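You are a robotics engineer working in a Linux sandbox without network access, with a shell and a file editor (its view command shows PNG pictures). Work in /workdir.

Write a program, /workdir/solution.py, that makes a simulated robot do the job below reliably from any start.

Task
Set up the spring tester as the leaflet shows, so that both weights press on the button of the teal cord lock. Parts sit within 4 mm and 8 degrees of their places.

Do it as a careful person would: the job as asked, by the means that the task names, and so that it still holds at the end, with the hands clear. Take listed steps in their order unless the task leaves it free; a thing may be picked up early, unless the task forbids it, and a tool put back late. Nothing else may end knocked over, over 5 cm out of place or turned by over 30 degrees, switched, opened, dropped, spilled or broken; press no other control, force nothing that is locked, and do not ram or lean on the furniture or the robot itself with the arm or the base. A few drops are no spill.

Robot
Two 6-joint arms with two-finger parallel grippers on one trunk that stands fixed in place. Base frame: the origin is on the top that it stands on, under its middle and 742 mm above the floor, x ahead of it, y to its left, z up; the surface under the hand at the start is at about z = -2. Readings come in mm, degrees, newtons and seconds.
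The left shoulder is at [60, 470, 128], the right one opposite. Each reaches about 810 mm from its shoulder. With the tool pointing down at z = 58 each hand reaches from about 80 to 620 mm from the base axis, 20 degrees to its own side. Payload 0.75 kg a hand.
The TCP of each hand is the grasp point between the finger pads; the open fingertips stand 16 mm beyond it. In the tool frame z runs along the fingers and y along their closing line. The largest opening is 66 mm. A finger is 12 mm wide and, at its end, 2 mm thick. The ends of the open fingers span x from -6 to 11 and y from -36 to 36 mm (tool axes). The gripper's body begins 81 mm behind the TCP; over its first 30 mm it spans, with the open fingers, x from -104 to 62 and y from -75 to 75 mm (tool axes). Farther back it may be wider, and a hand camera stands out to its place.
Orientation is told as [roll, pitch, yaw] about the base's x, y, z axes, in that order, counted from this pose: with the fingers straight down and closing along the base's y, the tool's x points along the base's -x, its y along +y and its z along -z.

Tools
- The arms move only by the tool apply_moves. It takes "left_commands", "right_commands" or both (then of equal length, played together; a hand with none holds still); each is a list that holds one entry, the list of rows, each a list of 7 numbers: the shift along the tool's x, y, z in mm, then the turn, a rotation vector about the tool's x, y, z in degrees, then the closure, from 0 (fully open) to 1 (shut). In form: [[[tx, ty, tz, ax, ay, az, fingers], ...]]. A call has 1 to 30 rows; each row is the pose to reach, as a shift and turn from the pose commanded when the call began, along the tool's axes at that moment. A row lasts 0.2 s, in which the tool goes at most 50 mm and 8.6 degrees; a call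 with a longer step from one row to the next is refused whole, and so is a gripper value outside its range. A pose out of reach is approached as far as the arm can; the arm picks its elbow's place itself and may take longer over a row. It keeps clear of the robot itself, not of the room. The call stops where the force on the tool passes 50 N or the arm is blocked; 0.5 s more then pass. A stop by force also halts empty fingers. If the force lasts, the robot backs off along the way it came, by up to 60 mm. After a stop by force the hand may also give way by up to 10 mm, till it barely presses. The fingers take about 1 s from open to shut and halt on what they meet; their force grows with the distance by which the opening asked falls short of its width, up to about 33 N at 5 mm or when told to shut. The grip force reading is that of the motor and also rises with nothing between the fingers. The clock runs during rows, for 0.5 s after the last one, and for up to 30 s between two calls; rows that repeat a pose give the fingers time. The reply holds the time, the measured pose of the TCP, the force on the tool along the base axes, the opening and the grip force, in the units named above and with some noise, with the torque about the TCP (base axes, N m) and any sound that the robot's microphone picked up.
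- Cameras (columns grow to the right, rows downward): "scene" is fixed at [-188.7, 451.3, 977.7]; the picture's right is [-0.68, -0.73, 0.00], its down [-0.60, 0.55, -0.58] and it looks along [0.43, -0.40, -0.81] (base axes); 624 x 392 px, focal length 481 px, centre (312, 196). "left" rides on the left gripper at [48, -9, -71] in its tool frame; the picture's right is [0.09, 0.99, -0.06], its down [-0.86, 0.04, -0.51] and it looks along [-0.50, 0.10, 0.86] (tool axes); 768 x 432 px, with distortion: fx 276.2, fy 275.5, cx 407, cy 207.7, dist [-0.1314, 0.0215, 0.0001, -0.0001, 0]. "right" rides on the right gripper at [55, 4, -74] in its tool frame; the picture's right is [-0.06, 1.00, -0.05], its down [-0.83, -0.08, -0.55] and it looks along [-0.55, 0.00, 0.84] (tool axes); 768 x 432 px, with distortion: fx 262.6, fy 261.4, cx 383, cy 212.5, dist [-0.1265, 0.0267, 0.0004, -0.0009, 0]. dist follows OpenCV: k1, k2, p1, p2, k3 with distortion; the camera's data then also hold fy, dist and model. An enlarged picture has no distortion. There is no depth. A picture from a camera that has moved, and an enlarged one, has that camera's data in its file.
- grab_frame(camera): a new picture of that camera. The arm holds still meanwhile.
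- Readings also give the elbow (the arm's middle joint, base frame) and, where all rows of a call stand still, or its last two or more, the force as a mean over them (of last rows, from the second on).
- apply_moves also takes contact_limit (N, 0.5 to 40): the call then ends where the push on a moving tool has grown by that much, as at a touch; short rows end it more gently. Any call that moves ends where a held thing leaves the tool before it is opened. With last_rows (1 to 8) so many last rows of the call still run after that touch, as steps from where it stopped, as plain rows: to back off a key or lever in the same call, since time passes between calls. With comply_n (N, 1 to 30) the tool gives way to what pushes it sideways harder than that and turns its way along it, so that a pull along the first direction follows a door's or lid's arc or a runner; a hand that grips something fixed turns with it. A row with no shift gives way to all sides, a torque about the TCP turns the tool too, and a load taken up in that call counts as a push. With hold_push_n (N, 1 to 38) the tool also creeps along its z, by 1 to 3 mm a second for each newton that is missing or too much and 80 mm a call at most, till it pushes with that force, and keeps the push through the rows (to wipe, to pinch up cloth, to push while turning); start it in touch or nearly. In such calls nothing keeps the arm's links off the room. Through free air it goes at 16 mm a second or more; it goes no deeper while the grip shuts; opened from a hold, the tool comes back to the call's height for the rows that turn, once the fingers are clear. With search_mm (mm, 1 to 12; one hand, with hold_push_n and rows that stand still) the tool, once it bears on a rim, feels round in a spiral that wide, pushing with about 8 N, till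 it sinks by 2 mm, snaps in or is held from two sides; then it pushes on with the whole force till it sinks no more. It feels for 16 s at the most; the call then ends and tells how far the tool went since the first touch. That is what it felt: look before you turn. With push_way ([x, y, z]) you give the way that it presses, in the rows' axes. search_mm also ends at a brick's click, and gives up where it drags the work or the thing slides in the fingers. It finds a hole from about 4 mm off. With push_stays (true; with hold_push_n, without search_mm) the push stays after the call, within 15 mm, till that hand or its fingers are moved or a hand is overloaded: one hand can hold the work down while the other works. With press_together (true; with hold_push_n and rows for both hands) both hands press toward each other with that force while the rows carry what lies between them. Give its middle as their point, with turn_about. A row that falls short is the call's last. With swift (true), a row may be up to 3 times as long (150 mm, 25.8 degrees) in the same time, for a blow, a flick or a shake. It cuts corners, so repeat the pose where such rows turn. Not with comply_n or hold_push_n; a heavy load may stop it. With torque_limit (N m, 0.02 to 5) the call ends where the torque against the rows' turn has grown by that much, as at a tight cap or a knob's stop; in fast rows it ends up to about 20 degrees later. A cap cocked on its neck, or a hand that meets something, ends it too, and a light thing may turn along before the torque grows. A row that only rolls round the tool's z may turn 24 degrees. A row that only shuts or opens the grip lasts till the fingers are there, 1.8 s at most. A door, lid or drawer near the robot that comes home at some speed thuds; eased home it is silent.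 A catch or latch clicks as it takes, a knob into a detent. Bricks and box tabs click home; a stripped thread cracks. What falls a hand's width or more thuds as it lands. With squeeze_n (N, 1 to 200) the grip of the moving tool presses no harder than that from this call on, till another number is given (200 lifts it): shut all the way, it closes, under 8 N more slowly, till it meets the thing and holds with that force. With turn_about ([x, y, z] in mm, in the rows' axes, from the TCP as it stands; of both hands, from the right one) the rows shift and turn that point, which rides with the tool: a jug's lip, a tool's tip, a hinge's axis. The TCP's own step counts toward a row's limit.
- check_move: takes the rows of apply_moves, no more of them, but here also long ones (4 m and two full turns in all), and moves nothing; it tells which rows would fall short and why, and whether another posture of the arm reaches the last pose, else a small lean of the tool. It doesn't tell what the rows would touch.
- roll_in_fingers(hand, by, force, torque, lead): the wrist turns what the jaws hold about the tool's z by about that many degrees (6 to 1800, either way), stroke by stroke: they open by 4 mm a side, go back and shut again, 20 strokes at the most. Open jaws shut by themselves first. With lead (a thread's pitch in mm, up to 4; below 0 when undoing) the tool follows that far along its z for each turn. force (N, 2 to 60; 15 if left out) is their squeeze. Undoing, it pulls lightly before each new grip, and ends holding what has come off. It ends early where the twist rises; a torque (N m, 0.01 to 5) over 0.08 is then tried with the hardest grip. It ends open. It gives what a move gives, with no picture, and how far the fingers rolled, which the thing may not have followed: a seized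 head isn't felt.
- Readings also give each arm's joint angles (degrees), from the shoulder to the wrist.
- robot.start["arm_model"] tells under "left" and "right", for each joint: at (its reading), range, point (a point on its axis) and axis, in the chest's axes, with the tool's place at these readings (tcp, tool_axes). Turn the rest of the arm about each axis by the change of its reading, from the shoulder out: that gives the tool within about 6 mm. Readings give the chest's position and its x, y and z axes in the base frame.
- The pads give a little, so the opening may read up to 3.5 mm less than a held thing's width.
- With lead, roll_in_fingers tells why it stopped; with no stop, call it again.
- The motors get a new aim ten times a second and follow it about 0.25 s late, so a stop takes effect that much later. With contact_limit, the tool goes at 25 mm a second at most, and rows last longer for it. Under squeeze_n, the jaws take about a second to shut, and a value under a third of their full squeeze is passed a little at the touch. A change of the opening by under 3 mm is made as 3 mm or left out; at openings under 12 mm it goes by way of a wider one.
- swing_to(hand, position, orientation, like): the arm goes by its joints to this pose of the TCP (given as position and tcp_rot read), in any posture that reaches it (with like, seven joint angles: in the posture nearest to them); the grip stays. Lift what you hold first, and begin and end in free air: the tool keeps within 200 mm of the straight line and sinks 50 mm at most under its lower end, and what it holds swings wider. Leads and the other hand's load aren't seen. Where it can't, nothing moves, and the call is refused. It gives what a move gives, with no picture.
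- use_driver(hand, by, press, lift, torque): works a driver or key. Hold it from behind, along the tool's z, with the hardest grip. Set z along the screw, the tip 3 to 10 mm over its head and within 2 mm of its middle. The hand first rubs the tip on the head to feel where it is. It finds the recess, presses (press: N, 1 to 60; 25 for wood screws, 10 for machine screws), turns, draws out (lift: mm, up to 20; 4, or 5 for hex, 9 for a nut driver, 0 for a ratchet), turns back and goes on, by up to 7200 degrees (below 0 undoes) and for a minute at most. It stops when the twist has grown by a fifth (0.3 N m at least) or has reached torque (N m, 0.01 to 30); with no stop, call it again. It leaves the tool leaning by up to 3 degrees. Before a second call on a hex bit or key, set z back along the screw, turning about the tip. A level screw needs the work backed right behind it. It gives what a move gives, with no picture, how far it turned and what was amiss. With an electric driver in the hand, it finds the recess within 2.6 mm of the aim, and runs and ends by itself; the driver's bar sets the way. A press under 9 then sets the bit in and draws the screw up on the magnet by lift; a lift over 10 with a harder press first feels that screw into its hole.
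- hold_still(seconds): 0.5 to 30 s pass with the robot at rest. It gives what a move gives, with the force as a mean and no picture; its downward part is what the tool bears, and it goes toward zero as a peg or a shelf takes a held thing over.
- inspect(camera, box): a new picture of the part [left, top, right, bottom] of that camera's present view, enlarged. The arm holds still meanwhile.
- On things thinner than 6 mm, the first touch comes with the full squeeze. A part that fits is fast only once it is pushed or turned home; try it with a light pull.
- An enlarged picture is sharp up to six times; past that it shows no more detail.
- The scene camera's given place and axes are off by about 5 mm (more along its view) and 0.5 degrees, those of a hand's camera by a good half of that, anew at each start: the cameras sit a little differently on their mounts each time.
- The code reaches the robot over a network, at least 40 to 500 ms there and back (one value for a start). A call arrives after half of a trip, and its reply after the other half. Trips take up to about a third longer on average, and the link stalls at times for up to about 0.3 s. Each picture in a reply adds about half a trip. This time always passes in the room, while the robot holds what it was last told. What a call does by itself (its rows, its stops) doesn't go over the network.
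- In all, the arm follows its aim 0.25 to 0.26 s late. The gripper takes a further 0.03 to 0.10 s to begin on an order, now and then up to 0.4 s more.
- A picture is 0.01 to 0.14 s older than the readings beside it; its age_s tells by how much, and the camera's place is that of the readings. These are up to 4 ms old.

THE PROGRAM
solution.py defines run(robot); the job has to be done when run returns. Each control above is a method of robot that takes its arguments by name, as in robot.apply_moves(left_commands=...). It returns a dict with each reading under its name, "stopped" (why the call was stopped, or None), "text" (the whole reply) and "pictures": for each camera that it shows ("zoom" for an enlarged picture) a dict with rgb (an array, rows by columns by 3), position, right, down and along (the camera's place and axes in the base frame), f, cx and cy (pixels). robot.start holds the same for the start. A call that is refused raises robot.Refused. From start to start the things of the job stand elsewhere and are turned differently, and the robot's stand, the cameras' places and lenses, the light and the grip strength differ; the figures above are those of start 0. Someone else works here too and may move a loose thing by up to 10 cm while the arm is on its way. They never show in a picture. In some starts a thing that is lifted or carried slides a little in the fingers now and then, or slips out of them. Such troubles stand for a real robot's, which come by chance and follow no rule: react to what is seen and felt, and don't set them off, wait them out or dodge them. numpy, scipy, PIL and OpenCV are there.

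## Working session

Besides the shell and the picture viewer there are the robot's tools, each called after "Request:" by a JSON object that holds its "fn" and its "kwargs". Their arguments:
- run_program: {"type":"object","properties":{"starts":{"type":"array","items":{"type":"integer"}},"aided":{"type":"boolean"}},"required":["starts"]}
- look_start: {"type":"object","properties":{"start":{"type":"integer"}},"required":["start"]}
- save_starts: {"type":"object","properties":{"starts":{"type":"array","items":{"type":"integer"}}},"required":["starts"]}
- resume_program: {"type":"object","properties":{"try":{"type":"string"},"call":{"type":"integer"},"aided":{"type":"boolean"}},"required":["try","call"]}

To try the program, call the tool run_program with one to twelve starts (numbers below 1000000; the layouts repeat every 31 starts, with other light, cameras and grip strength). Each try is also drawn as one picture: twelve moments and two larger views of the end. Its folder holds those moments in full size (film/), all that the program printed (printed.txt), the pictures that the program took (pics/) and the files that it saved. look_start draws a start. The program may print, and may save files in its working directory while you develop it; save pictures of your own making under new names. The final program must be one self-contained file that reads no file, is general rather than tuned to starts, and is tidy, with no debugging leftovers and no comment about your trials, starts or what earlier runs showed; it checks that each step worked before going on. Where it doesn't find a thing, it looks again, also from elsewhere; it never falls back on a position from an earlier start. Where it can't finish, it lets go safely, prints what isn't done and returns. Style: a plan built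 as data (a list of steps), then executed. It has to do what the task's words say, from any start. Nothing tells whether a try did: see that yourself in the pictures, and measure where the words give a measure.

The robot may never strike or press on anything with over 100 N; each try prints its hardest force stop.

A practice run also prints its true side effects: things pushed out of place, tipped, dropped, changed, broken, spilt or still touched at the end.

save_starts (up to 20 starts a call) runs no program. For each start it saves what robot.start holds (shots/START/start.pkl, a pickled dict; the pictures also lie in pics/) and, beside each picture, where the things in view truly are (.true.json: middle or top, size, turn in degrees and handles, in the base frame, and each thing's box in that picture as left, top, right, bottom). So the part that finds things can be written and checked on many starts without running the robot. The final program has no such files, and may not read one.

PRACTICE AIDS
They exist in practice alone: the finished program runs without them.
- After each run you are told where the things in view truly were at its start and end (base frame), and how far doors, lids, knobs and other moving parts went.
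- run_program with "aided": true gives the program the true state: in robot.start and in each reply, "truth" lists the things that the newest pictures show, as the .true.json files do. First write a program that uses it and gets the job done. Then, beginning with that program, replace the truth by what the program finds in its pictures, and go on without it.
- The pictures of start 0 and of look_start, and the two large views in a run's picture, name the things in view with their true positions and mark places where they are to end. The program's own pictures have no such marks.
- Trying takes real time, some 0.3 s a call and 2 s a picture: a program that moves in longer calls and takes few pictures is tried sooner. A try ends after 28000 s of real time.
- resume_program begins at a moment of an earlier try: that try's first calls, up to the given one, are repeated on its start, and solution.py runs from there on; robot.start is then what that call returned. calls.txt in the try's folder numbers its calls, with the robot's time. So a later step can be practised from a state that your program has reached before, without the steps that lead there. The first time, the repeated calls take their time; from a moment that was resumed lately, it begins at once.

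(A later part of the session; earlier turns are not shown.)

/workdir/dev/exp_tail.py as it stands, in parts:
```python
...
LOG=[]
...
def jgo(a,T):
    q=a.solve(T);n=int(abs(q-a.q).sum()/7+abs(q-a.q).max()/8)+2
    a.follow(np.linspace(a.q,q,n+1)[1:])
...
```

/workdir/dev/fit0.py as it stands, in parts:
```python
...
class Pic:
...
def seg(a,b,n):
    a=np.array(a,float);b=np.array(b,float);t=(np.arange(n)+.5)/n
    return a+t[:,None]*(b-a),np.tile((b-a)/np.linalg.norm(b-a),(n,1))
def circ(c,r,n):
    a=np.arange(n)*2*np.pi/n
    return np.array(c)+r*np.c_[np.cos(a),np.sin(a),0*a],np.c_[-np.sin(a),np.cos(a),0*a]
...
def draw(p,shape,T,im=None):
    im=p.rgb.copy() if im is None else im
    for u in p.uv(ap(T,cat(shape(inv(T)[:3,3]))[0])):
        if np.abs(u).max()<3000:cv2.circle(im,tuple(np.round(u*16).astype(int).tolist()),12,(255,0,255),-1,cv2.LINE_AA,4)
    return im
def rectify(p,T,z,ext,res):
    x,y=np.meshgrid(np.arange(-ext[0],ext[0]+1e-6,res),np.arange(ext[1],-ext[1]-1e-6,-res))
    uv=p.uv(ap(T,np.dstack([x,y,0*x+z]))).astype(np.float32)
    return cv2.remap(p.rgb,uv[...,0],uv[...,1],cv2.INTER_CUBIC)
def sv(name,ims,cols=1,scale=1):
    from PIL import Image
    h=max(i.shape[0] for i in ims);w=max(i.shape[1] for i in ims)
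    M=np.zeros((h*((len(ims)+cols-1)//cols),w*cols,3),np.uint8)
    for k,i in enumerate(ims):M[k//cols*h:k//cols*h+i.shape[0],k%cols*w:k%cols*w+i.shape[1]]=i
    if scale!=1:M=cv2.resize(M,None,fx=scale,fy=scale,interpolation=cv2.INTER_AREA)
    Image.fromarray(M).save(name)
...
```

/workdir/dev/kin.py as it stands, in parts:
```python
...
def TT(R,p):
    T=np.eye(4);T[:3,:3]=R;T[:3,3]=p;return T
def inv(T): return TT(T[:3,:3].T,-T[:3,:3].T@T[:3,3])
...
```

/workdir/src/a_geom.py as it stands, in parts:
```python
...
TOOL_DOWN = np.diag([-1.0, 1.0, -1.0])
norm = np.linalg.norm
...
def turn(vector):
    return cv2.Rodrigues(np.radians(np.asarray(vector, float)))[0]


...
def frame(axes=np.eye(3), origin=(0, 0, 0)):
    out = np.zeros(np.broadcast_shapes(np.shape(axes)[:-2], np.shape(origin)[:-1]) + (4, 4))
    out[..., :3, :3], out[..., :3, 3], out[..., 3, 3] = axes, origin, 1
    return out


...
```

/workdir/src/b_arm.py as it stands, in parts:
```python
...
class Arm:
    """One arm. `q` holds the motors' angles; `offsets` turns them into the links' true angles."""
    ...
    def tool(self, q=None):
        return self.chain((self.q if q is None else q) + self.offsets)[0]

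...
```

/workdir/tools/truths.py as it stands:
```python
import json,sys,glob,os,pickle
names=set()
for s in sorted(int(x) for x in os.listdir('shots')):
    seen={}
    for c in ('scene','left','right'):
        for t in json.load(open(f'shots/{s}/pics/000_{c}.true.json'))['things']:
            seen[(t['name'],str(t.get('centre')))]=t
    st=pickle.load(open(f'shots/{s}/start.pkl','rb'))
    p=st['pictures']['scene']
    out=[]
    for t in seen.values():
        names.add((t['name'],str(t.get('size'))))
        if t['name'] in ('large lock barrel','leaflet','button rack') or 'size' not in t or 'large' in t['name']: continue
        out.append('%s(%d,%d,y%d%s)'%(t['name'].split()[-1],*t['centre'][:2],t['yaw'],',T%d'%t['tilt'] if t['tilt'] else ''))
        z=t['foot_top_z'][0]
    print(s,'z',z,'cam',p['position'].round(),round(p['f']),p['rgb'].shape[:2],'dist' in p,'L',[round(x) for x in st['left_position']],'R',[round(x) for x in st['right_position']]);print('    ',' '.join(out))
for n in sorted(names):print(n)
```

```bash
cd /workdir; python3 tools/truths.py | grep -A1 -E '^(0|1|6|31|32|37|62|63|68) z' | grep -v '^--'; cat > dev/t8.py <<'E'
from fit0 import *
ims=[]
for s in (0,5,11,14,15,16):
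    p=Pic(pickle.load(open(f'shots/{s}/start.pkl','rb'))['pictures']['scene'])
    sh=lambda e:[circ((-25,0,0),55,40),circ((-25,0,60),50,40),seg((-25,0,0),(-25,0,1000),10)]
    ims.append(draw(p,sh,inv(p.T)))
sv('v/a.png',ims,3)
L=pickle.load(open('runs/008_start1/log.pkl','rb'));ims=[]
S=[e for e in L if e['tag']=='side']
for e,c in zip(S,([239,73,120],[239,72,123],[234,72,103],[241,70,129],[240,71,131])):
    p=Pic(e['pic']);d=np.array(c)-e['cam'][:3,3];d[2]=0;d/=np.linalg.norm(d);print(e['cam'][:3,3])
    im=rectify(p,inv(e['cam'])@TT(np.c_[np.cross(d,[0,0,1]),[0,0,1],-d],c),0,(25,50),.1)
    im=(255*(im/255)**.7).astype(np.uint8)
    for a in range(0,1001,50):im[a,:60 if a%100 else 120]=(255,0,0)
    ims.append(im)
sv('v/b.png',ims[:3],3)
E
python3 dev/t8.py
```

```text
0 z -2.0 cam [-189.  451.  978.] 481 (392, 624) False L [301, 404, 339] R [394, -470, 201]
     base(85,132,y-62) nest(316,24,y-153) lock(250,152,y-35,T90) post(308,350,y-25) post(354,368,y-52) bridge(384,136,y19) rod(289,318,y-3) weight(156,-151,y64) weight(216,-34,y-130) rack(220,-333,y-54) rack(346,320,y-68)
1 z -5.0 cam [ 30. 124. 933.] 439 (392, 624) False L [298, 332, 270] R [286, 7, 206]
     base(232,82,y-88) nest(156,240,y-152) lock(289,91,y-42,T90) post(275,329,y-178) post(324,320,y37) bridge(362,151,y-108) rod(429,281,y118) weight(357,-87,y7) weight(446,79,y-110) rack(291,283,y-101) rack(171,-334,y-119)
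6 z -3.0 cam [-171.  368.  855.] 538 (392, 624) False L [354, 222, 238] R [280, -62, 245]
     base(138,-10,y-155) nest(279,-241,y-163) lock(284,-55,y-26,T90) post(276,226,y-20) post(323,244,y-53) bridge(282,1,y102) rod(70,116,y176) weight(405,-150,y-164) weight(366,45,y79) rack(314,196,y-70)
31 z -2.0 cam [-226. -670.  790.] 499 (392, 624) False L [279, 374, 338] R [394, -470, 202]
     base(85,132,y-62) nest(316,24,y-153) lock(250,152,y-35,T90) post(308,350,y-25) post(354,368,y-52) bridge(384,136,y19) rod(289,318,y-3) weight(156,-151,y64) weight(216,-34,y-130) rack(220,-333,y-54) rack(346,320,y-68)
32 z -5.0 cam [-31. 137. 926.] 466 (392, 624) False L [323, 386, 269] R [287, 16, 199]
     base(232,82,y-88) nest(156,240,y-152) lock(289,91,y-42,T90) post(275,329,y-178) post(324,320,y37) bridge(362,151,y-108) rod(429,281,y118) weight(357,-87,y7) weight(446,79,y-110) rack(291,283,y-101) rack(171,-334,y-119)
37 z -3.0 cam [-334.  481.  656.] 538 (392, 624) False L [292, 200, 292] R [347, -55, 208]
     base(138,-10,y-155) nest(279,-241,y-163) lock(284,-55,y-26,T90) post(276,226,y-20) post(323,244,y-53) bridge(282,1,y102) rod(70,116,y176) weight(405,-150,y-164) weight(366,45,y79) rack(314,196,y-70)
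62 z -2.0 cam [-188. -615.  870.] 503 (392, 624) False L [296, 446, 272] R [394, -470, 201]
     base(85,132,y-62) nest(316,24,y-153) lock(250,152,y-35,T90) post(308,350,y-25) post(354,368,y-52) bridge(384,136,y19) rod(289,318,y-3) weight(156,-151,y64) weight(216,-34,y-130) rack(220,-333,y-54) rack(346,320,y-68)
63 z -5.0 cam [-200. -454.  878.] 538 (392, 624) False L [359, 463, 315] R [394, -470, 202]
     base(232,82,y-88) nest(156,241,y-152) lock(289,91,y-42,T90) post(275,329,y-178) post(324,320,y37) bridge(362,151,y-108) rod(429,281,y118) weight(357,-87,y7) weight(446,79,y-110) rack(291,283,y-101)
68 z -3.0 cam [-161. -117. 1373.] 538 (392, 624) False L [427, 392, 246] R [346, -61, 208]
     base(138,-10,y-155) nest(279,-241,y-163) lock(284,-55,y-26,T90) post(276,226,y-20) post(323,244,y-53) bridge(282,1,y102) rod(70,116,y176) weight(405,-150,y-164) weight(366,45,y79) rack(314,196,y-70)
[ 177.45 -107.44  128.3 ]
[ 177.45 -107.44  128.3 ]
[ 177.45 -107.44  128.3 ]
[ 177.45 -107.44  128.3 ]
[ 177.45 -107.44  128.3 ]
```

View /workdir/v/a.png

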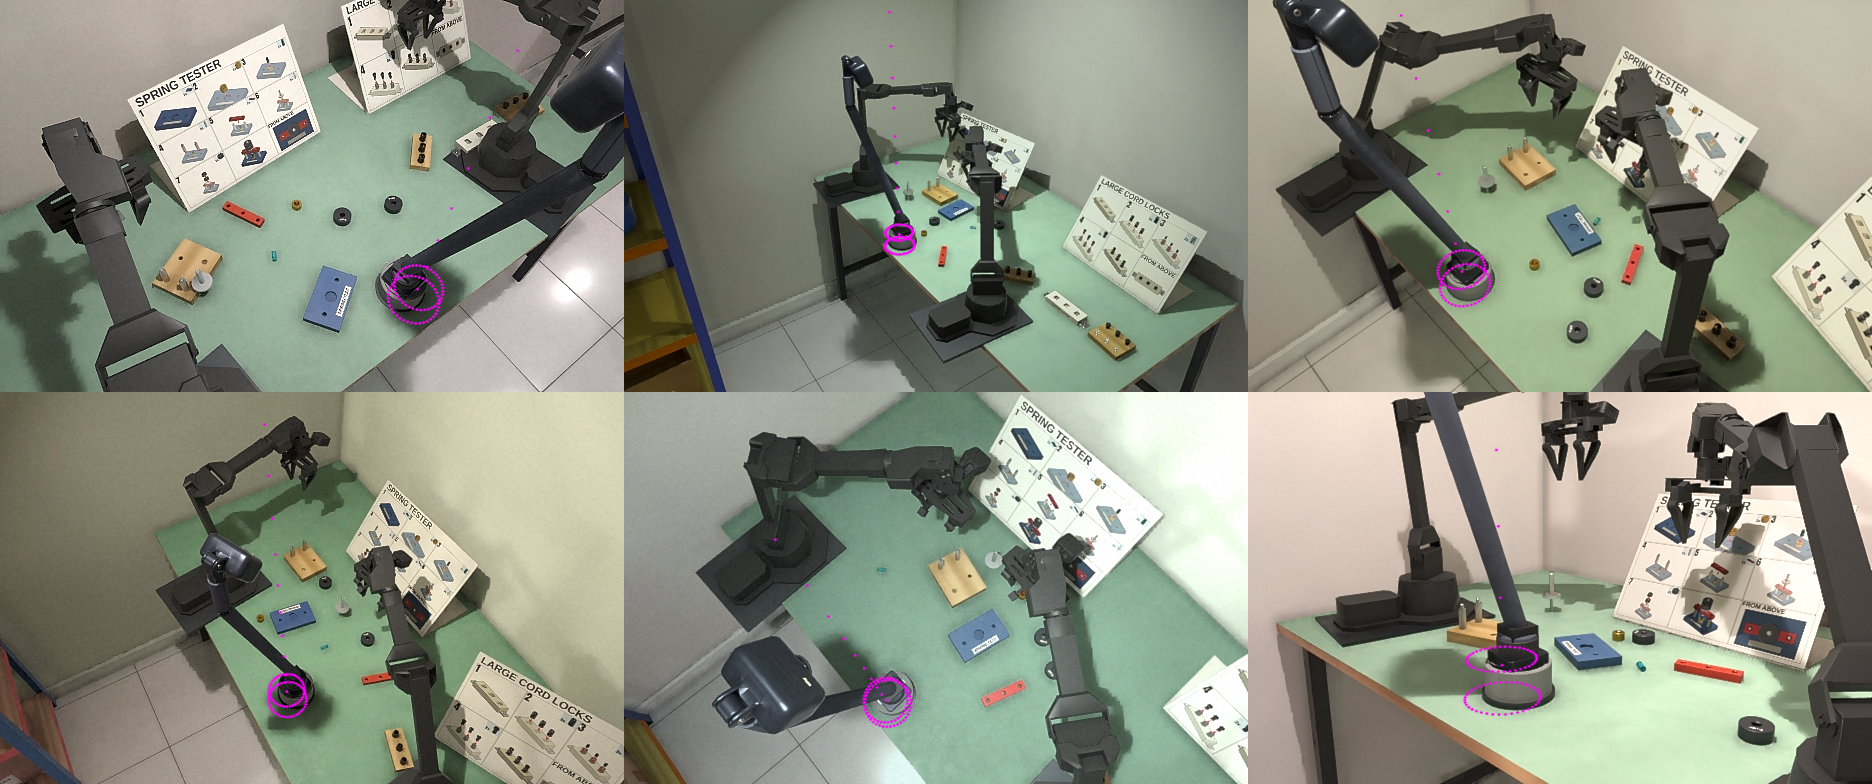

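View /workdir/v/b.png

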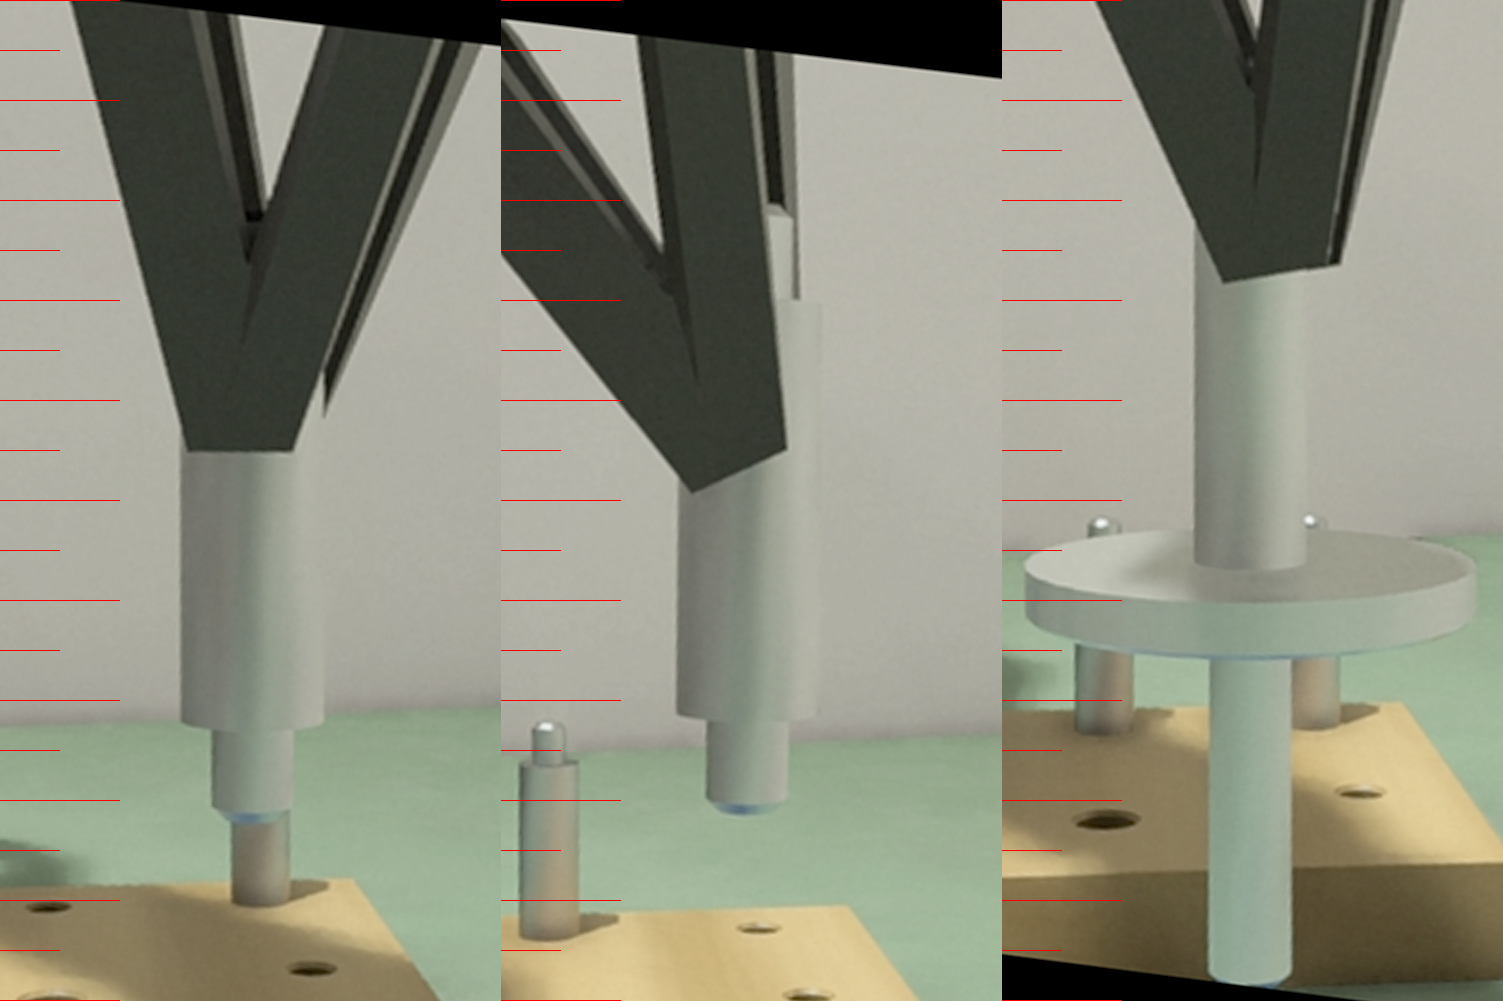

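```bash
cd /workdir; cat src/a_geom.py src/b_arm.py dev/exp_tail.py > solution.py; cat >> solution.py <<'E'
SURVEY=[((130,290,300),(-15,0)),((270,330,300),(-12,0)),((340,270,300),(6,0)),((310,70,270),(2,12)),((170,80,270),(-12,10))]
def run(robot):
    A=[Arm(robot,'left'),Arm(robot,'right')]
    def P(a,p,lean):
        s=np.sign(a.shoulder[1]);return frame(turn([-s*lean[1],-lean[0],0])@TOOL_DOWN,np.multiply(p,(1,s,1)))
    for a in A:
        T=a.tool();T[2,3]=max(T[2,3],230);jgo(a,T)
        jgo(a,P(a,(250,480,300),(0,0)))
    truth={}
    for a in A:
        for p,lean in SURVEY:
            jgo(a,P(a,p,lean))
            for box in([0,0,768,432],[0,0,430,242],[338,0,768,242]):
                r=robot.inspect(camera=a.side,box=box)
                LOG.append(dict(pic=dict(r['pictures']['zoom']),side=a.side,q=a.q,opening=a.opening,box=box,truth=r['truth']))
        jgo(a,P(a,(250,480,300),(0,0)))
    pickle.dump(dict(start=dict(robot.start),log=LOG),open('log.pkl','wb'))
E
```

```text
(no output)
```

Request:
{"fn": "run_program", "kwargs": {"starts": [0,2,3,4,5,6,7,9,10], "aided": true}}

```text
start 0: the program ran to its end; ended at 90 s after 52 calls; force stops 0; side effects: none; picture: runs/010_start0/film.png
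truly, at the start (base frame, mm): tester base middle [85.0, 132.0, 7.0], turned -62.0 degrees; brass nest middle [316.0, 24.0, 6.0], turned -153.0 degrees; cord lock middle [250.0, 152.0, 3.0], turned -35.0 degrees; tester post middle [308.0, 350.0, 40.0], turned -25.0 degrees; tester post middle [354.0, 368.0, 40.0], turned -52.0 degrees; guide bridge middle [384.0, 136.0, 5.0], turned 19.0 degrees; push rod middle [289.0, 318.0, 44.0], turned -3.0 degrees; ring weight middle [156.0, -151.0, 7.0], turned 64.0 degrees; ring weight middle [216.0, -34.0, 7.0], turned -130.0 degrees; leaflet middle [484.0, -556.0, 131.0], turned -97.0 degrees; large lock barrel middle [242.0, -364.0, 24.0], turned -44.0 degrees; large lock barrel middle [220.0, -333.0, 24.0], turned -89.0 degrees; barrel rack middle [220.0, -333.0, 7.0], turned -54.0 degrees; large lock barrel middle [197.0, -303.0, 24.0], turned -29.0 degrees; tester rack middle [346.0, 320.0, 9.0], turned -68.0 degrees; button rack middle [132.0, -665.0, 7.0], turned -102.0 degrees
truly, at the end (base frame, mm): tester base middle [85.0, 132.0, 7.0], turned -62.0 degrees; brass nest middle [316.0, 24.0, 6.0], turned -153.0 degrees; cord lock middle [250.0, 152.0, 3.0], turned -35.0 degrees; tester post middle [308.0, 350.0, 40.0], turned -25.0 degrees; tester post middle [354.0, 368.0, 40.0], turned -52.0 degrees; guide bridge middle [384.0, 136.0, 5.0], turned 19.0 degrees; push rod middle [289.0, 318.0, 44.0], turned -3.0 degrees; ring weight middle [156.0, -151.0, 7.0], turned 64.0 degrees; ring weight middle [216.0, -34.0, 7.0], turned -130.0 degrees; large lock barrel middle [242.0, -364.0, 24.0], turned -44.0 degrees; large lock barrel middle [220.0, -333.0, 24.0], turned -89.0 degrees; leaflet middle [484.0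, -556.0, 131.0], turned -97.0 degrees; barrel rack middle [220.0, -333.0, 7.0], turned -54.0 degrees; large lock barrel middle [197.0, -303.0, 24.0], turned -29.0 degrees; tester rack middle [346.0, 320.0, 9.0], turned -68.0 degrees; button rack middle [132.0, -665.0, 7.0], turned -102.0 degrees
truly, parts that move: teal lock button slides from 0 (shut) to 4 (open) mm: -0 at the start, -0 to -0 on the way, -0 at the end

start 2: the program ran to its end; ended at 92 s after 54 calls; force stops 0; side effects: none; picture: runs/010_start2/film.png
truly, at the start (base frame, mm): tester base middle [170.0, -63.0, 6.0], turned -48.0 degrees; brass nest middle [381.0, 81.0, 5.0], turned -73.0 degrees; cord lock middle [322.0, -85.0, 2.0], turned 53.0 degrees; tester post middle [231.0, 282.0, 39.0], turned 127.0 degrees; tester post middle [280.0, 272.0, 39.0], turned 54.0 degrees; guide bridge middle [377.0, -110.0, 4.0], turned 77.0 degrees; push rod middle [175.0, 75.0, 42.0], turned 157.0 degrees; ring weight middle [331.0, -36.0, 6.0], turned 6.0 degrees; ring weight middle [212.0, -189.0, 6.0], turned -50.0 degrees; teal lock button middle [315.0, -94.0, 2.0], slid to -0.0 (shut 0.0, open 4.0); tester rack middle [248.0, 236.0, 8.0], turned -101.0 degrees; large lock barrel middle [283.0, -335.0, 22.0], turned -98.0 degrees; large lock barrel middle [263.0, -367.0, 22.0], turned -158.0 degrees; barrel rack middle [263.0, -367.0, 6.0], turned -123.0 degrees; leaflet middle [607.0, 55.0, 129.0], turned -91.0 degrees; large lock barrel middle [242.0, -399.0, 22.0], turned -113.0 degrees
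truly, at the end (base frame, mm): tester base middle [170.0, -63.0, 6.0], turned -48.0 degrees; brass nest middle [381.0, 81.0, 5.0], turned -73.0 degrees; cord lock middle [322.0, -85.0, 2.0], turned 53.0 degrees; tester post middle [231.0, 282.0, 39.0], turned 127.0 degrees; tester post middle [280.0, 272.0, 39.0], turned 54.0 degrees; guide bridge middle [377.0, -110.0, 4.0], turned 77.0 degrees; push rod middle [175.0, 75.0, 42.0], turned 157.0 degrees; ring weight middle [331.0, -36.0, 6.0], turned 6.0 degrees; ring weight middle [212.0, -189.0, 6.0], turned -50.0 degrees; large lock barrel middle [242.0, -399.0, 22.0], turned -113.0 degrees; large lock barrel middle [263.0, -367.0, 22.0], turned -158.0 degrees; large lock barrel middle [283.0, -335.0, 22.0], turned -98.0 degrees; barrel rack middle [263.0, -367.0, 6.0], turned -123.0 degrees; leaflet middle [520.0, -528.0, 129.0], turned -101.0 degrees; tester rack middle [248.0, 236.0, 8.0], turned -101.0 degrees; button rack middle [196.0, -735.0, 6.0], turned -99.0 degrees
truly, parts that move: teal lock button slides from 0 (shut) to 4 (open) mm: -0 at the start, -0 to -0 on the way, -0 at the end

start 3: the program ran to its end; ended at 100 s after 53 calls; force stops 0; side effects: none; picture: runs/010_start3/film.png
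truly, at the start (base frame, mm): tester base middle [162.0, 150.0, 1.0], turned 31.0 degrees; brass nest middle [187.0, -9.0, 0.0], turned 154.0 degrees; cord lock middle [408.0, 285.0, -2.0], turned -40.0 degrees; tester post middle [284.0, 374.0, 34.0], turned -172.0 degrees; tester post middle [316.0, 335.0, 34.0], turned -42.0 degrees; guide bridge middle [281.0, 9.0, -1.0], turned -120.0 degrees; push rod middle [361.0, -50.0, 38.0], turned 13.0 degrees; ring weight middle [363.0, 140.0, 1.0], turned 1.0 degrees; ring weight middle [240.0, -159.0, 1.0], turned 88.0 degrees; teal lock button middle [399.0, 292.0, -2.0], slid to -0.0 (shut 0.0, open 4.0); tester rack middle [268.0, 328.0, 3.0], turned -141.0 degrees; leaflet middle [547.0, 4.0, 125.0], turned -102.0 degrees; large lock barrel middle [244.0, -307.0, 18.0], turned -121.0 degrees; large lock barrel middle [212.0, -328.0, 18.0], turned 179.0 degrees; barrel rack middle [212.0, -328.0, 1.0], turned -146.0 degrees; large lock barrel middle [180.0, -349.0, 18.0], turned -136.0 degrees
truly, at the end (base frame, mm): tester base middle [162.0, 150.0, 1.0], turned 31.0 degrees; brass nest middle [187.0, -9.0, 0.0], turned 154.0 degrees; cord lock middle [408.0, 285.0, -2.0], turned -40.0 degrees; tester post middle [284.0, 374.0, 34.0], turned -172.0 degrees; tester post middle [316.0, 335.0, 34.0], turned -42.0 degrees; guide bridge middle [281.0, 9.0, -1.0], turned -120.0 degrees; push rod middle [361.0, -50.0, 38.0], turned 13.0 degrees; ring weight middle [363.0, 140.0, 1.0], turned 1.0 degrees; ring weight middle [240.0, -159.0, 1.0], turned 88.0 degrees; leaflet middle [408.0, -554.0, 125.0], turned -118.0 degrees; large lock barrel middle [180.0, -349.0, 18.0], turned -136.0 degrees; large lock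 barrel middle [212.0, -328.0, 18.0], turned 179.0 degrees; large lock barrel middle [244.0, -307.0, 18.0], turned -121.0 degrees; tester rack middle [268.0, 328.0, 3.0], turned -141.0 degrees; barrel rack middle [212.0, -328.0, 1.0], turned -146.0 degrees; button rack middle [100.0, -674.0, 1.0], turned -104.0 degrees
truly, parts that move: teal lock button slides from 0 (shut) to 4 (open) mm: -0 at the start, -0 to -0 on the way, -0 at the end

start 4: the program crashed; ended at 29 s after 9 calls; force stops 0; side effects: none; picture: runs/010_start4/film.png
truly, at the start (base frame, mm): tester base middle [157.0, -58.0, 0.0], turned -82.0 degrees; brass nest middle [171.0, -275.0, -1.0], turned 152.0 degrees; cord lock middle [251.0, 223.0, -3.0], turned -136.0 degrees; tester post middle [314.0, 191.0, 33.0], turned -18.0 degrees; tester post middle [360.0, 171.0, 33.0], turned 91.0 degrees; guide bridge middle [357.0, -231.0, -2.0], turned -113.0 degrees; push rod middle [394.0, 78.0, 37.0], turned -98.0 degrees; ring weight middle [289.0, -99.0, 0.0], turned -150.0 degrees; ring weight middle [363.0, -111.0, 0.0], turned 168.0 degrees; tester rack middle [320.0, 143.0, 2.0], turned -114.0 degrees; leaflet middle [587.0, -131.0, 124.0], turned -90.0 degrees; teal lock button middle [260.0, 231.0, -3.0], slid to -0.0 (shut 0.0, open 4.0); large lock barrel middle [249.0, -498.0, 17.0], turned -71.0 degrees
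truly, at the end (base frame, mm): tester base middle [157.0, -58.0, 0.0], turned -82.0 degrees; brass nest middle [171.0, -275.0, -1.0], turned 152.0 degrees; cord lock middle [251.0, 223.0, -3.0], turned -136.0 degrees; tester post middle [314.0, 191.0, 33.0], turned -18.0 degrees; tester post middle [360.0, 171.0, 33.0], turned 91.0 degrees; guide bridge middle [357.0, -231.0, -2.0], turned -113.0 degrees; push rod middle [394.0, 78.0, 37.0], turned -98.0 degrees; ring weight middle [289.0, -99.0, 0.0], turned -150.0 degrees; ring weight middle [363.0, -111.0, 0.0], turned 168.0 degrees; large lock barrel middle [249.0, -498.0, 17.0], turned -71.0 degrees; large lock barrel middle [246.0, -536.0, 17.0], turned -131.0 degrees; large lock barrel middle [242.0, -574.0, 17.0], turned -86.0 degrees; barrel rack middle [246.0, -536.0, 0.0], turned -96.0 degrees; teal lock button middle [260.0, 231.0, -3.0], slid to -0.0 (shut 0.0, open 4.0); tester rack middle [320.0, 143.0, 2.0], turned -114.0 degrees; leaflet middle [522.0, -634.0, 124.0], turned -70.0 degrees
truly, parts that move: teal lock button slides from 0 (shut) to 4 (open) mm: -0 at the start, -0 to -0 on the way, -0 at the end
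Traceback (most recent call last):
  File "solution.py", line 280, in run
    jgo(a,P(a,p,lean))
    ~~~^^^^^^^^^^^^^^^
  File "solution.py", line 259, in jgo
    a.follow(np.linspace(a.q,q,n+1)[1:])
    ~~~~~~~~^^^^^^^^^^^^^^^^^^^^^^^^^^^^
  File "solution.py", line 204, in follow
    self.send(self.aims(np.vstack([path] + [path[-1]] * len(tail)), np.vstack([ways, np.outer(tail, ways[-1])]),
    ~~~~~~~~~^^^^^^^^^^^^^^^^^^^^^^^^^^^^^^^^^^^^^^^^^^^^^^^^^^^^^^^^^^^^^^^^^^^^^^^^^^^^^^^^^^^^^^^^^^^^^^^^^^^
  File "solution.py", line 195, in send
    raise Trouble(f"the {self.side} arm stopped: {self.reply['stopped']}")
<run_path>.Trouble: the left arm stopped: stopped in row 24 (left hand): the arm was blocked (upper arm on something outside); the commanded pose is now the measured one

start 5: the program ran to its end; ended at 91 s after 53 calls; force stops 0; side effects: none; picture: runs/010_start5/film.png
truly, at the start (base frame, mm): tester base middle [284.0, 76.0, 1.0], turned 11.0 degrees; brass nest middle [92.0, -2.0, 0.0], turned 48.0 degrees; cord lock middle [278.0, -55.0, -3.0], turned 134.0 degrees; tester post middle [253.0, 249.0, 34.0], turned -20.0 degrees; tester post middle [302.0, 259.0, 34.0], turned -114.0 degrees; guide bridge middle [85.0, -158.0, -1.0], turned 54.0 degrees; push rod middle [158.0, 259.0, 38.0], turned -163.0 degrees; ring weight middle [167.0, 49.0, 1.0], turned -160.0 degrees; ring weight middle [376.0, -97.0, 1.0], turned -128.0 degrees; teal lock button middle [286.0, -64.0, -3.0], slid to -0.0 (shut 0.0, open 4.0); leaflet middle [509.0, 201.0, 125.0], turned -78.0 degrees; tester rack middle [286.0, 213.0, 3.0], turned -79.0 degrees; large lock barrel middle [230.0, -355.0, 18.0], turned -22.0 degrees; large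 lock barrel middle [256.0, -383.0, 18.0], turned -82.0 degrees; barrel rack middle [256.0, -383.0, 1.0], turned -47.0 degrees; large lock barrel middle [282.0, -411.0, 18.0], turned -37.0 degrees
truly, at the end (base frame, mm): tester base middle [284.0, 76.0, 1.0], turned 11.0 degrees; brass nest middle [92.0, -2.0, 0.0], turned 48.0 degrees; cord lock middle [278.0, -55.0, -3.0], turned 134.0 degrees; tester post middle [253.0, 249.0, 34.0], turned -20.0 degrees; tester post middle [302.0, 259.0, 34.0], turned -114.0 degrees; guide bridge middle [85.0, -158.0, -1.0], turned 54.0 degrees; push rod middle [158.0, 259.0, 38.0], turned -163.0 degrees; ring weight middle [167.0, 49.0, 1.0], turned -160.0 degrees; ring weight middle [376.0, -97.0, 1.0], turned -128.0 degrees; large lock barrel middle [282.0, -411.0, 18.0], turned -37.0 degrees; large lock barrel middle [256.0, -383.0, 18.0], turned -82.0 degrees; large lock barrel middle [230.0, -355.0, 18.0], turned -22.0 degrees; barrel rack middle [256.0, -383.0, 1.0], turned -47.0 degrees; tester rack middle [286.0, 213.0, 3.0], turned -79.0 degrees; button rack middle [318.0, -759.0, 1.0], turned -89.0 degrees; leaflet middle [615.0, -529.0, 125.0], turned -86.0 degrees
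truly, parts that move: teal lock button slides from 0 (shut) to 4 (open) mm: -0 at the start, -0 to -0 on the way, -0 at the end

start 6: the program ran to its end; ended at 93 s after 54 calls; force stops 0; side effects: none; picture: runs/010_start6/film.png
truly, at the start (base frame, mm): tester base middle [138.0, -10.0, 6.0], turned -155.0 degrees; brass nest middle [279.0, -241.0, 5.0], turned -163.0 degrees; cord lock middle [284.0, -55.0, 17.0], turned -26.0 degrees; tester post middle [276.0, 226.0, 39.0], turned -20.0 degrees; tester post middle [323.0, 244.0, 39.0], turned -53.0 degrees; guide bridge middle [282.0, 1.0, 4.0], turned 102.0 degrees; push rod middle [70.0, 116.0, 43.0], turned 176.0 degrees; ring weight middle [405.0, -150.0, 6.0], turned -164.0 degrees; ring weight middle [366.0, 45.0, 6.0], turned 79.0 degrees; teal lock button middle [284.0, -44.0, 17.0], slid to -0.0 (shut 0.0, open 4.0); tester rack middle [314.0, 196.0, 8.0], turned -70.0 degrees; leaflet middle [555.0, 71.0, 130.0], turned -83.0 degrees; large lock barrel middle [252.0, -433.0, 23.0], turned -29.0 degrees
truly, at the end (base frame, mm): tester base middle [138.0, -10.0, 6.0], turned -155.0 degrees; brass nest middle [279.0, -241.0, 5.0], turned -163.0 degrees; cord lock middle [284.0, -55.0, 17.0], turned -26.0 degrees; tester post middle [276.0, 226.0, 39.0], turned -20.0 degrees; tester post middle [323.0, 244.0, 39.0], turned -53.0 degrees; guide bridge middle [282.0, 1.0, 4.0], turned 102.0 degrees; push rod middle [70.0, 116.0, 43.0], turned 176.0 degrees; ring weight middle [405.0, -150.0, 6.0], turned -164.0 degrees; ring weight middle [366.0, 45.0, 6.0], turned 79.0 degrees; large lock barrel middle [274.0, -464.0, 23.0], turned -89.0 degrees; large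 lock barrel middle [252.0, -433.0, 23.0], turned -29.0 degrees; large lock barrel middle [297.0, -494.0, 23.0], turned -44.0 degrees; barrel rack middle [274.0, -464.0, 6.0], turned -54.0 degrees; leaflet middle [533.0, -575.0, 130.0], turned -86.0 degrees; tester rack middle [314.0, 196.0, 8.0], turned -70.0 degrees; button rack middle [289.0, -782.0, 6.0], turned -90.0 degrees
truly, parts that move: teal lock button slides from 0 (shut) to 4 (open) mm: -0 at the start, -0 to -0 on the way, -0 at the end

start 7: the program crashed; ended at 29 s after 8 calls; force stops 0; side effects: none; picture: runs/010_start7/film.png
truly, at the start (base frame, mm): tester base middle [204.0, -109.0, 5.0], turned 78.0 degrees; brass nest middle [69.0, -153.0, 4.0], turned -78.0 degrees; cord lock middle [253.0, -177.0, 2.0], turned 149.0 degrees; tester post middle [155.0, 224.0, 38.0], turned 45.0 degrees; tester post middle [201.0, 243.0, 38.0], turned 177.0 degrees; guide bridge middle [231.0, 72.0, 3.0], turned 176.0 degrees; push rod middle [321.0, -71.0, 42.0], turned -3.0 degrees; ring weight middle [342.0, -177.0, 5.0], turned -23.0 degrees; ring weight middle [245.0, -274.0, 5.0], turned -108.0 degrees; leaflet middle [497.0, 111.0, 129.0], turned -98.0 degrees; tester rack middle [194.0, 194.0, 7.0], turned -68.0 degrees; teal lock button middle [263.0, -183.0, 2.0], slid to -0.0 (shut 0.0, open 4.0); large lock barrel middle [200.0, -389.0, 22.0], turned -63.0 degrees; large lock barrel middle [201.0, -427.0, 22.0], turned -123.0 degrees; barrel rack middle [201.0, -427.0, 5.0], turned -88.0 degrees; large lock barrel middle [203.0, -464.0, 22.0], turned -78.0 degrees
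truly, at the end (base frame, mm): tester base middle [204.0, -109.0, 5.0], turned 78.0 degrees; brass nest middle [69.0, -153.0, 4.0], turned -78.0 degrees; cord lock middle [253.0, -177.0, 2.0], turned 149.0 degrees; tester post middle [155.0, 224.0, 38.0], turned 45.0 degrees; tester post middle [201.0, 243.0, 38.0], turned 177.0 degrees; guide bridge middle [231.0, 72.0, 3.0], turned 176.0 degrees; push rod middle [321.0, -71.0, 42.0], turned -3.0 degrees; ring weight middle [342.0, -177.0, 5.0], turned -23.0 degrees; ring weight middle [245.0, -274.0, 5.0], turned -108.0 degrees; large lock barrel middle [203.0, -464.0, 22.0], turned -78.0 degrees; large lock barrel middle [201.0, -427.0, 22.0], turned -123.0 degrees; large lock barrel middle [200.0, -389.0, 22.0], turned -63.0 degrees; barrel rack middle [201.0, -427.0, 5.0], turned -88.0 degrees; tester rack middle [194.0, 194.0, 7.0], turned -68.0 degrees; leaflet middle [494.0, -677.0, 129.0], turned -88.0 degrees; teal lock button middle [263.0, -183.0, 2.0], slid to -0.0 (shut 0.0, open 4.0)
truly, parts that move: teal lock button slides from 0 (shut) to 4 (open) mm: -0 at the start, -0 to -0 on the way, -0 at the end
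Traceback (most recent call last):
  File "solution.py", line 280, in run
    jgo(a,P(a,p,lean))
    ~~~^^^^^^^^^^^^^^^
  File "solution.py", line 259, in jgo
    a.follow(np.linspace(a.q,q,n+1)[1:])
    ~~~~~~~~^^^^^^^^^^^^^^^^^^^^^^^^^^^^
  File "solution.py", line 204, in follow
    self.send(self.aims(np.vstack([path] + [path[-1]] * len(tail)), np.vstack([ways, np.outer(tail, ways[-1])]),
    ~~~~~~~~~^^^^^^^^^^^^^^^^^^^^^^^^^^^^^^^^^^^^^^^^^^^^^^^^^^^^^^^^^^^^^^^^^^^^^^^^^^^^^^^^^^^^^^^^^^^^^^^^^^^
  File "solution.py", line 195, in send
    raise Trouble(f"the {self.side} arm stopped: {self.reply['stopped']}")
<run_path>.Trouble: the left arm stopped: stopped in row 24 (left hand): the arm was blocked (upper arm on something outside); the commanded pose is now the measured one

start 9: the program ran to its end; ended at 93 s after 54 calls; force stops 0; side effects: none; picture: runs/010_start9/film.png
truly, at the start (base frame, mm): tester base middle [254.0, -49.0, 6.0], turned -156.0 degrees; brass nest middle [125.0, -118.0, 5.0], turned 117.0 degrees; cord lock middle [375.0, -88.0, 2.0], turned 43.0 degrees; tester post middle [174.0, 247.0, 39.0], turned 41.0 degrees; tester post middle [224.0, 246.0, 39.0], turned 47.0 degrees; guide bridge middle [401.0, -150.0, 4.0], turned -7.0 degrees; push rod middle [412.0, 27.0, 42.0], turned 161.0 degrees; ring weight middle [316.0, -242.0, 6.0], turned 9.0 degrees; ring weight middle [378.0, -322.0, 6.0], turned 82.0 degrees; leaflet middle [568.0, 66.0, 129.0], turned -90.0 degrees; teal lock button middle [367.0, -96.0, 2.0], slid to -0.0 (shut 0.0, open 4.0); tester rack middle [198.0, 205.0, 8.0], turned -92.0 degrees; large lock barrel middle [283.0, -479.0, 22.0], turned -83.0 degrees; large lock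 barrel middle [272.0, -515.0, 22.0], turned -143.0 degrees; barrel rack middle [272.0, -515.0, 6.0], turned -108.0 degrees; large lock barrel middle [260.0, -551.0, 22.0], turned -98.0 degrees
truly, at the end (base frame, mm): tester base middle [254.0, -49.0, 6.0], turned -156.0 degrees; brass nest middle [125.0, -118.0, 5.0], turned 117.0 degrees; cord lock middle [375.0, -88.0, 2.0], turned 43.0 degrees; tester post middle [174.0, 247.0, 39.0], turned 41.0 degrees; tester post middle [224.0, 246.0, 39.0], turned 47.0 degrees; guide bridge middle [401.0, -150.0, 4.0], turned -7.0 degrees; push rod middle [412.0, 27.0, 42.0], turned 161.0 degrees; ring weight middle [316.0, -242.0, 6.0], turned 9.0 degrees; ring weight middle [378.0, -322.0, 6.0], turned 82.0 degrees; large lock barrel middle [283.0, -479.0, 22.0], turned -83.0 degrees; large lock barrel middle [272.0, -515.0, 22.0], turned -143.0 degrees; large lock barrel middle [260.0, -551.0, 22.0], turned -98.0 degrees; barrel rack middle [272.0, -515.0, 6.0], turned -108.0 degrees; tester rack middle [198.0, 205.0, 8.0], turned -92.0 degrees; leaflet middle [563.0, -727.0, 129.0], turned -95.0 degrees
truly, parts that move: teal lock button slides from 0 (shut) to 4 (open) mm: -0 at the start, -0 to -0 on the way, -0 at the end

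start 10: the program ran to its end; ended at 92 s after 53 calls; force stops 0; side effects: none; picture: runs/010_start10/film.png
truly, at the start (base frame, mm): tester base middle [310.0, 131.0, 6.0], turned -113.0 degrees; brass nest middle [129.0, 80.0, 5.0], turned -144.0 degrees; cord lock middle [411.0, 33.0, 2.0], turned 45.0 degrees; tester post middle [175.0, 297.0, 39.0], turned 25.0 degrees; tester post middle [210.0, 334.0, 39.0], turned 78.0 degrees; guide bridge middle [309.0, -41.0, 4.0], turned 76.0 degrees; push rod middle [233.0, -72.0, 42.0], turned -47.0 degrees; ring weight middle [403.0, -110.0, 6.0], turned -79.0 degrees; ring weight middle [47.0, -108.0, 6.0], turned 32.0 degrees; teal lock button middle [403.0, 25.0, 2.0], slid to -0.0 (shut 0.0, open 4.0); tester rack middle [223.0, 287.0, 8.0], turned -43.0 degrees; leaflet middle [589.0, 133.0, 129.0], turned -93.0 degrees; large lock barrel middle [175.0, -377.0, 22.0], turned -9.0 degrees
truly, at the end (base frame, mm): tester base middle [310.0, 131.0, 6.0], turned -113.0 degrees; brass nest middle [129.0, 80.0, 5.0], turned -144.0 degrees; cord lock middle [411.0, 33.0, 2.0], turned 45.0 degrees; tester post middle [175.0, 297.0, 39.0], turned 25.0 degrees; tester post middle [210.0, 334.0, 39.0], turned 78.0 degrees; guide bridge middle [309.0, -41.0, 4.0], turned 76.0 degrees; push rod middle [233.0, -72.0, 42.0], turned -47.0 degrees; ring weight middle [403.0, -110.0, 6.0], turned -79.0 degrees; ring weight middle [47.0, -108.0, 6.0], turned 32.0 degrees; large lock barrel middle [238.0, -419.0, 22.0], turned -24.0 degrees; large lock barrel middle [206.0, -398.0, 22.0], turned -69.0 degrees; large lock barrel middle [175.0, -377.0, 22.0], turned -9.0 degrees; barrel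 rack middle [206.0, -398.0, 6.0], turned -34.0 degrees; leaflet middle [505.0, -569.0, 129.0], turned -45.0 degrees; tester rack middle [223.0, 287.0, 8.0], turned -43.0 degrees; button rack middle [249.0, -723.0, 6.0], turned -94.0 degrees
truly, parts that move: teal lock button slides from 0 (shut) to 4 (open) mm: -0 at the start, -0 to -0 on the way, -0 at the end
```

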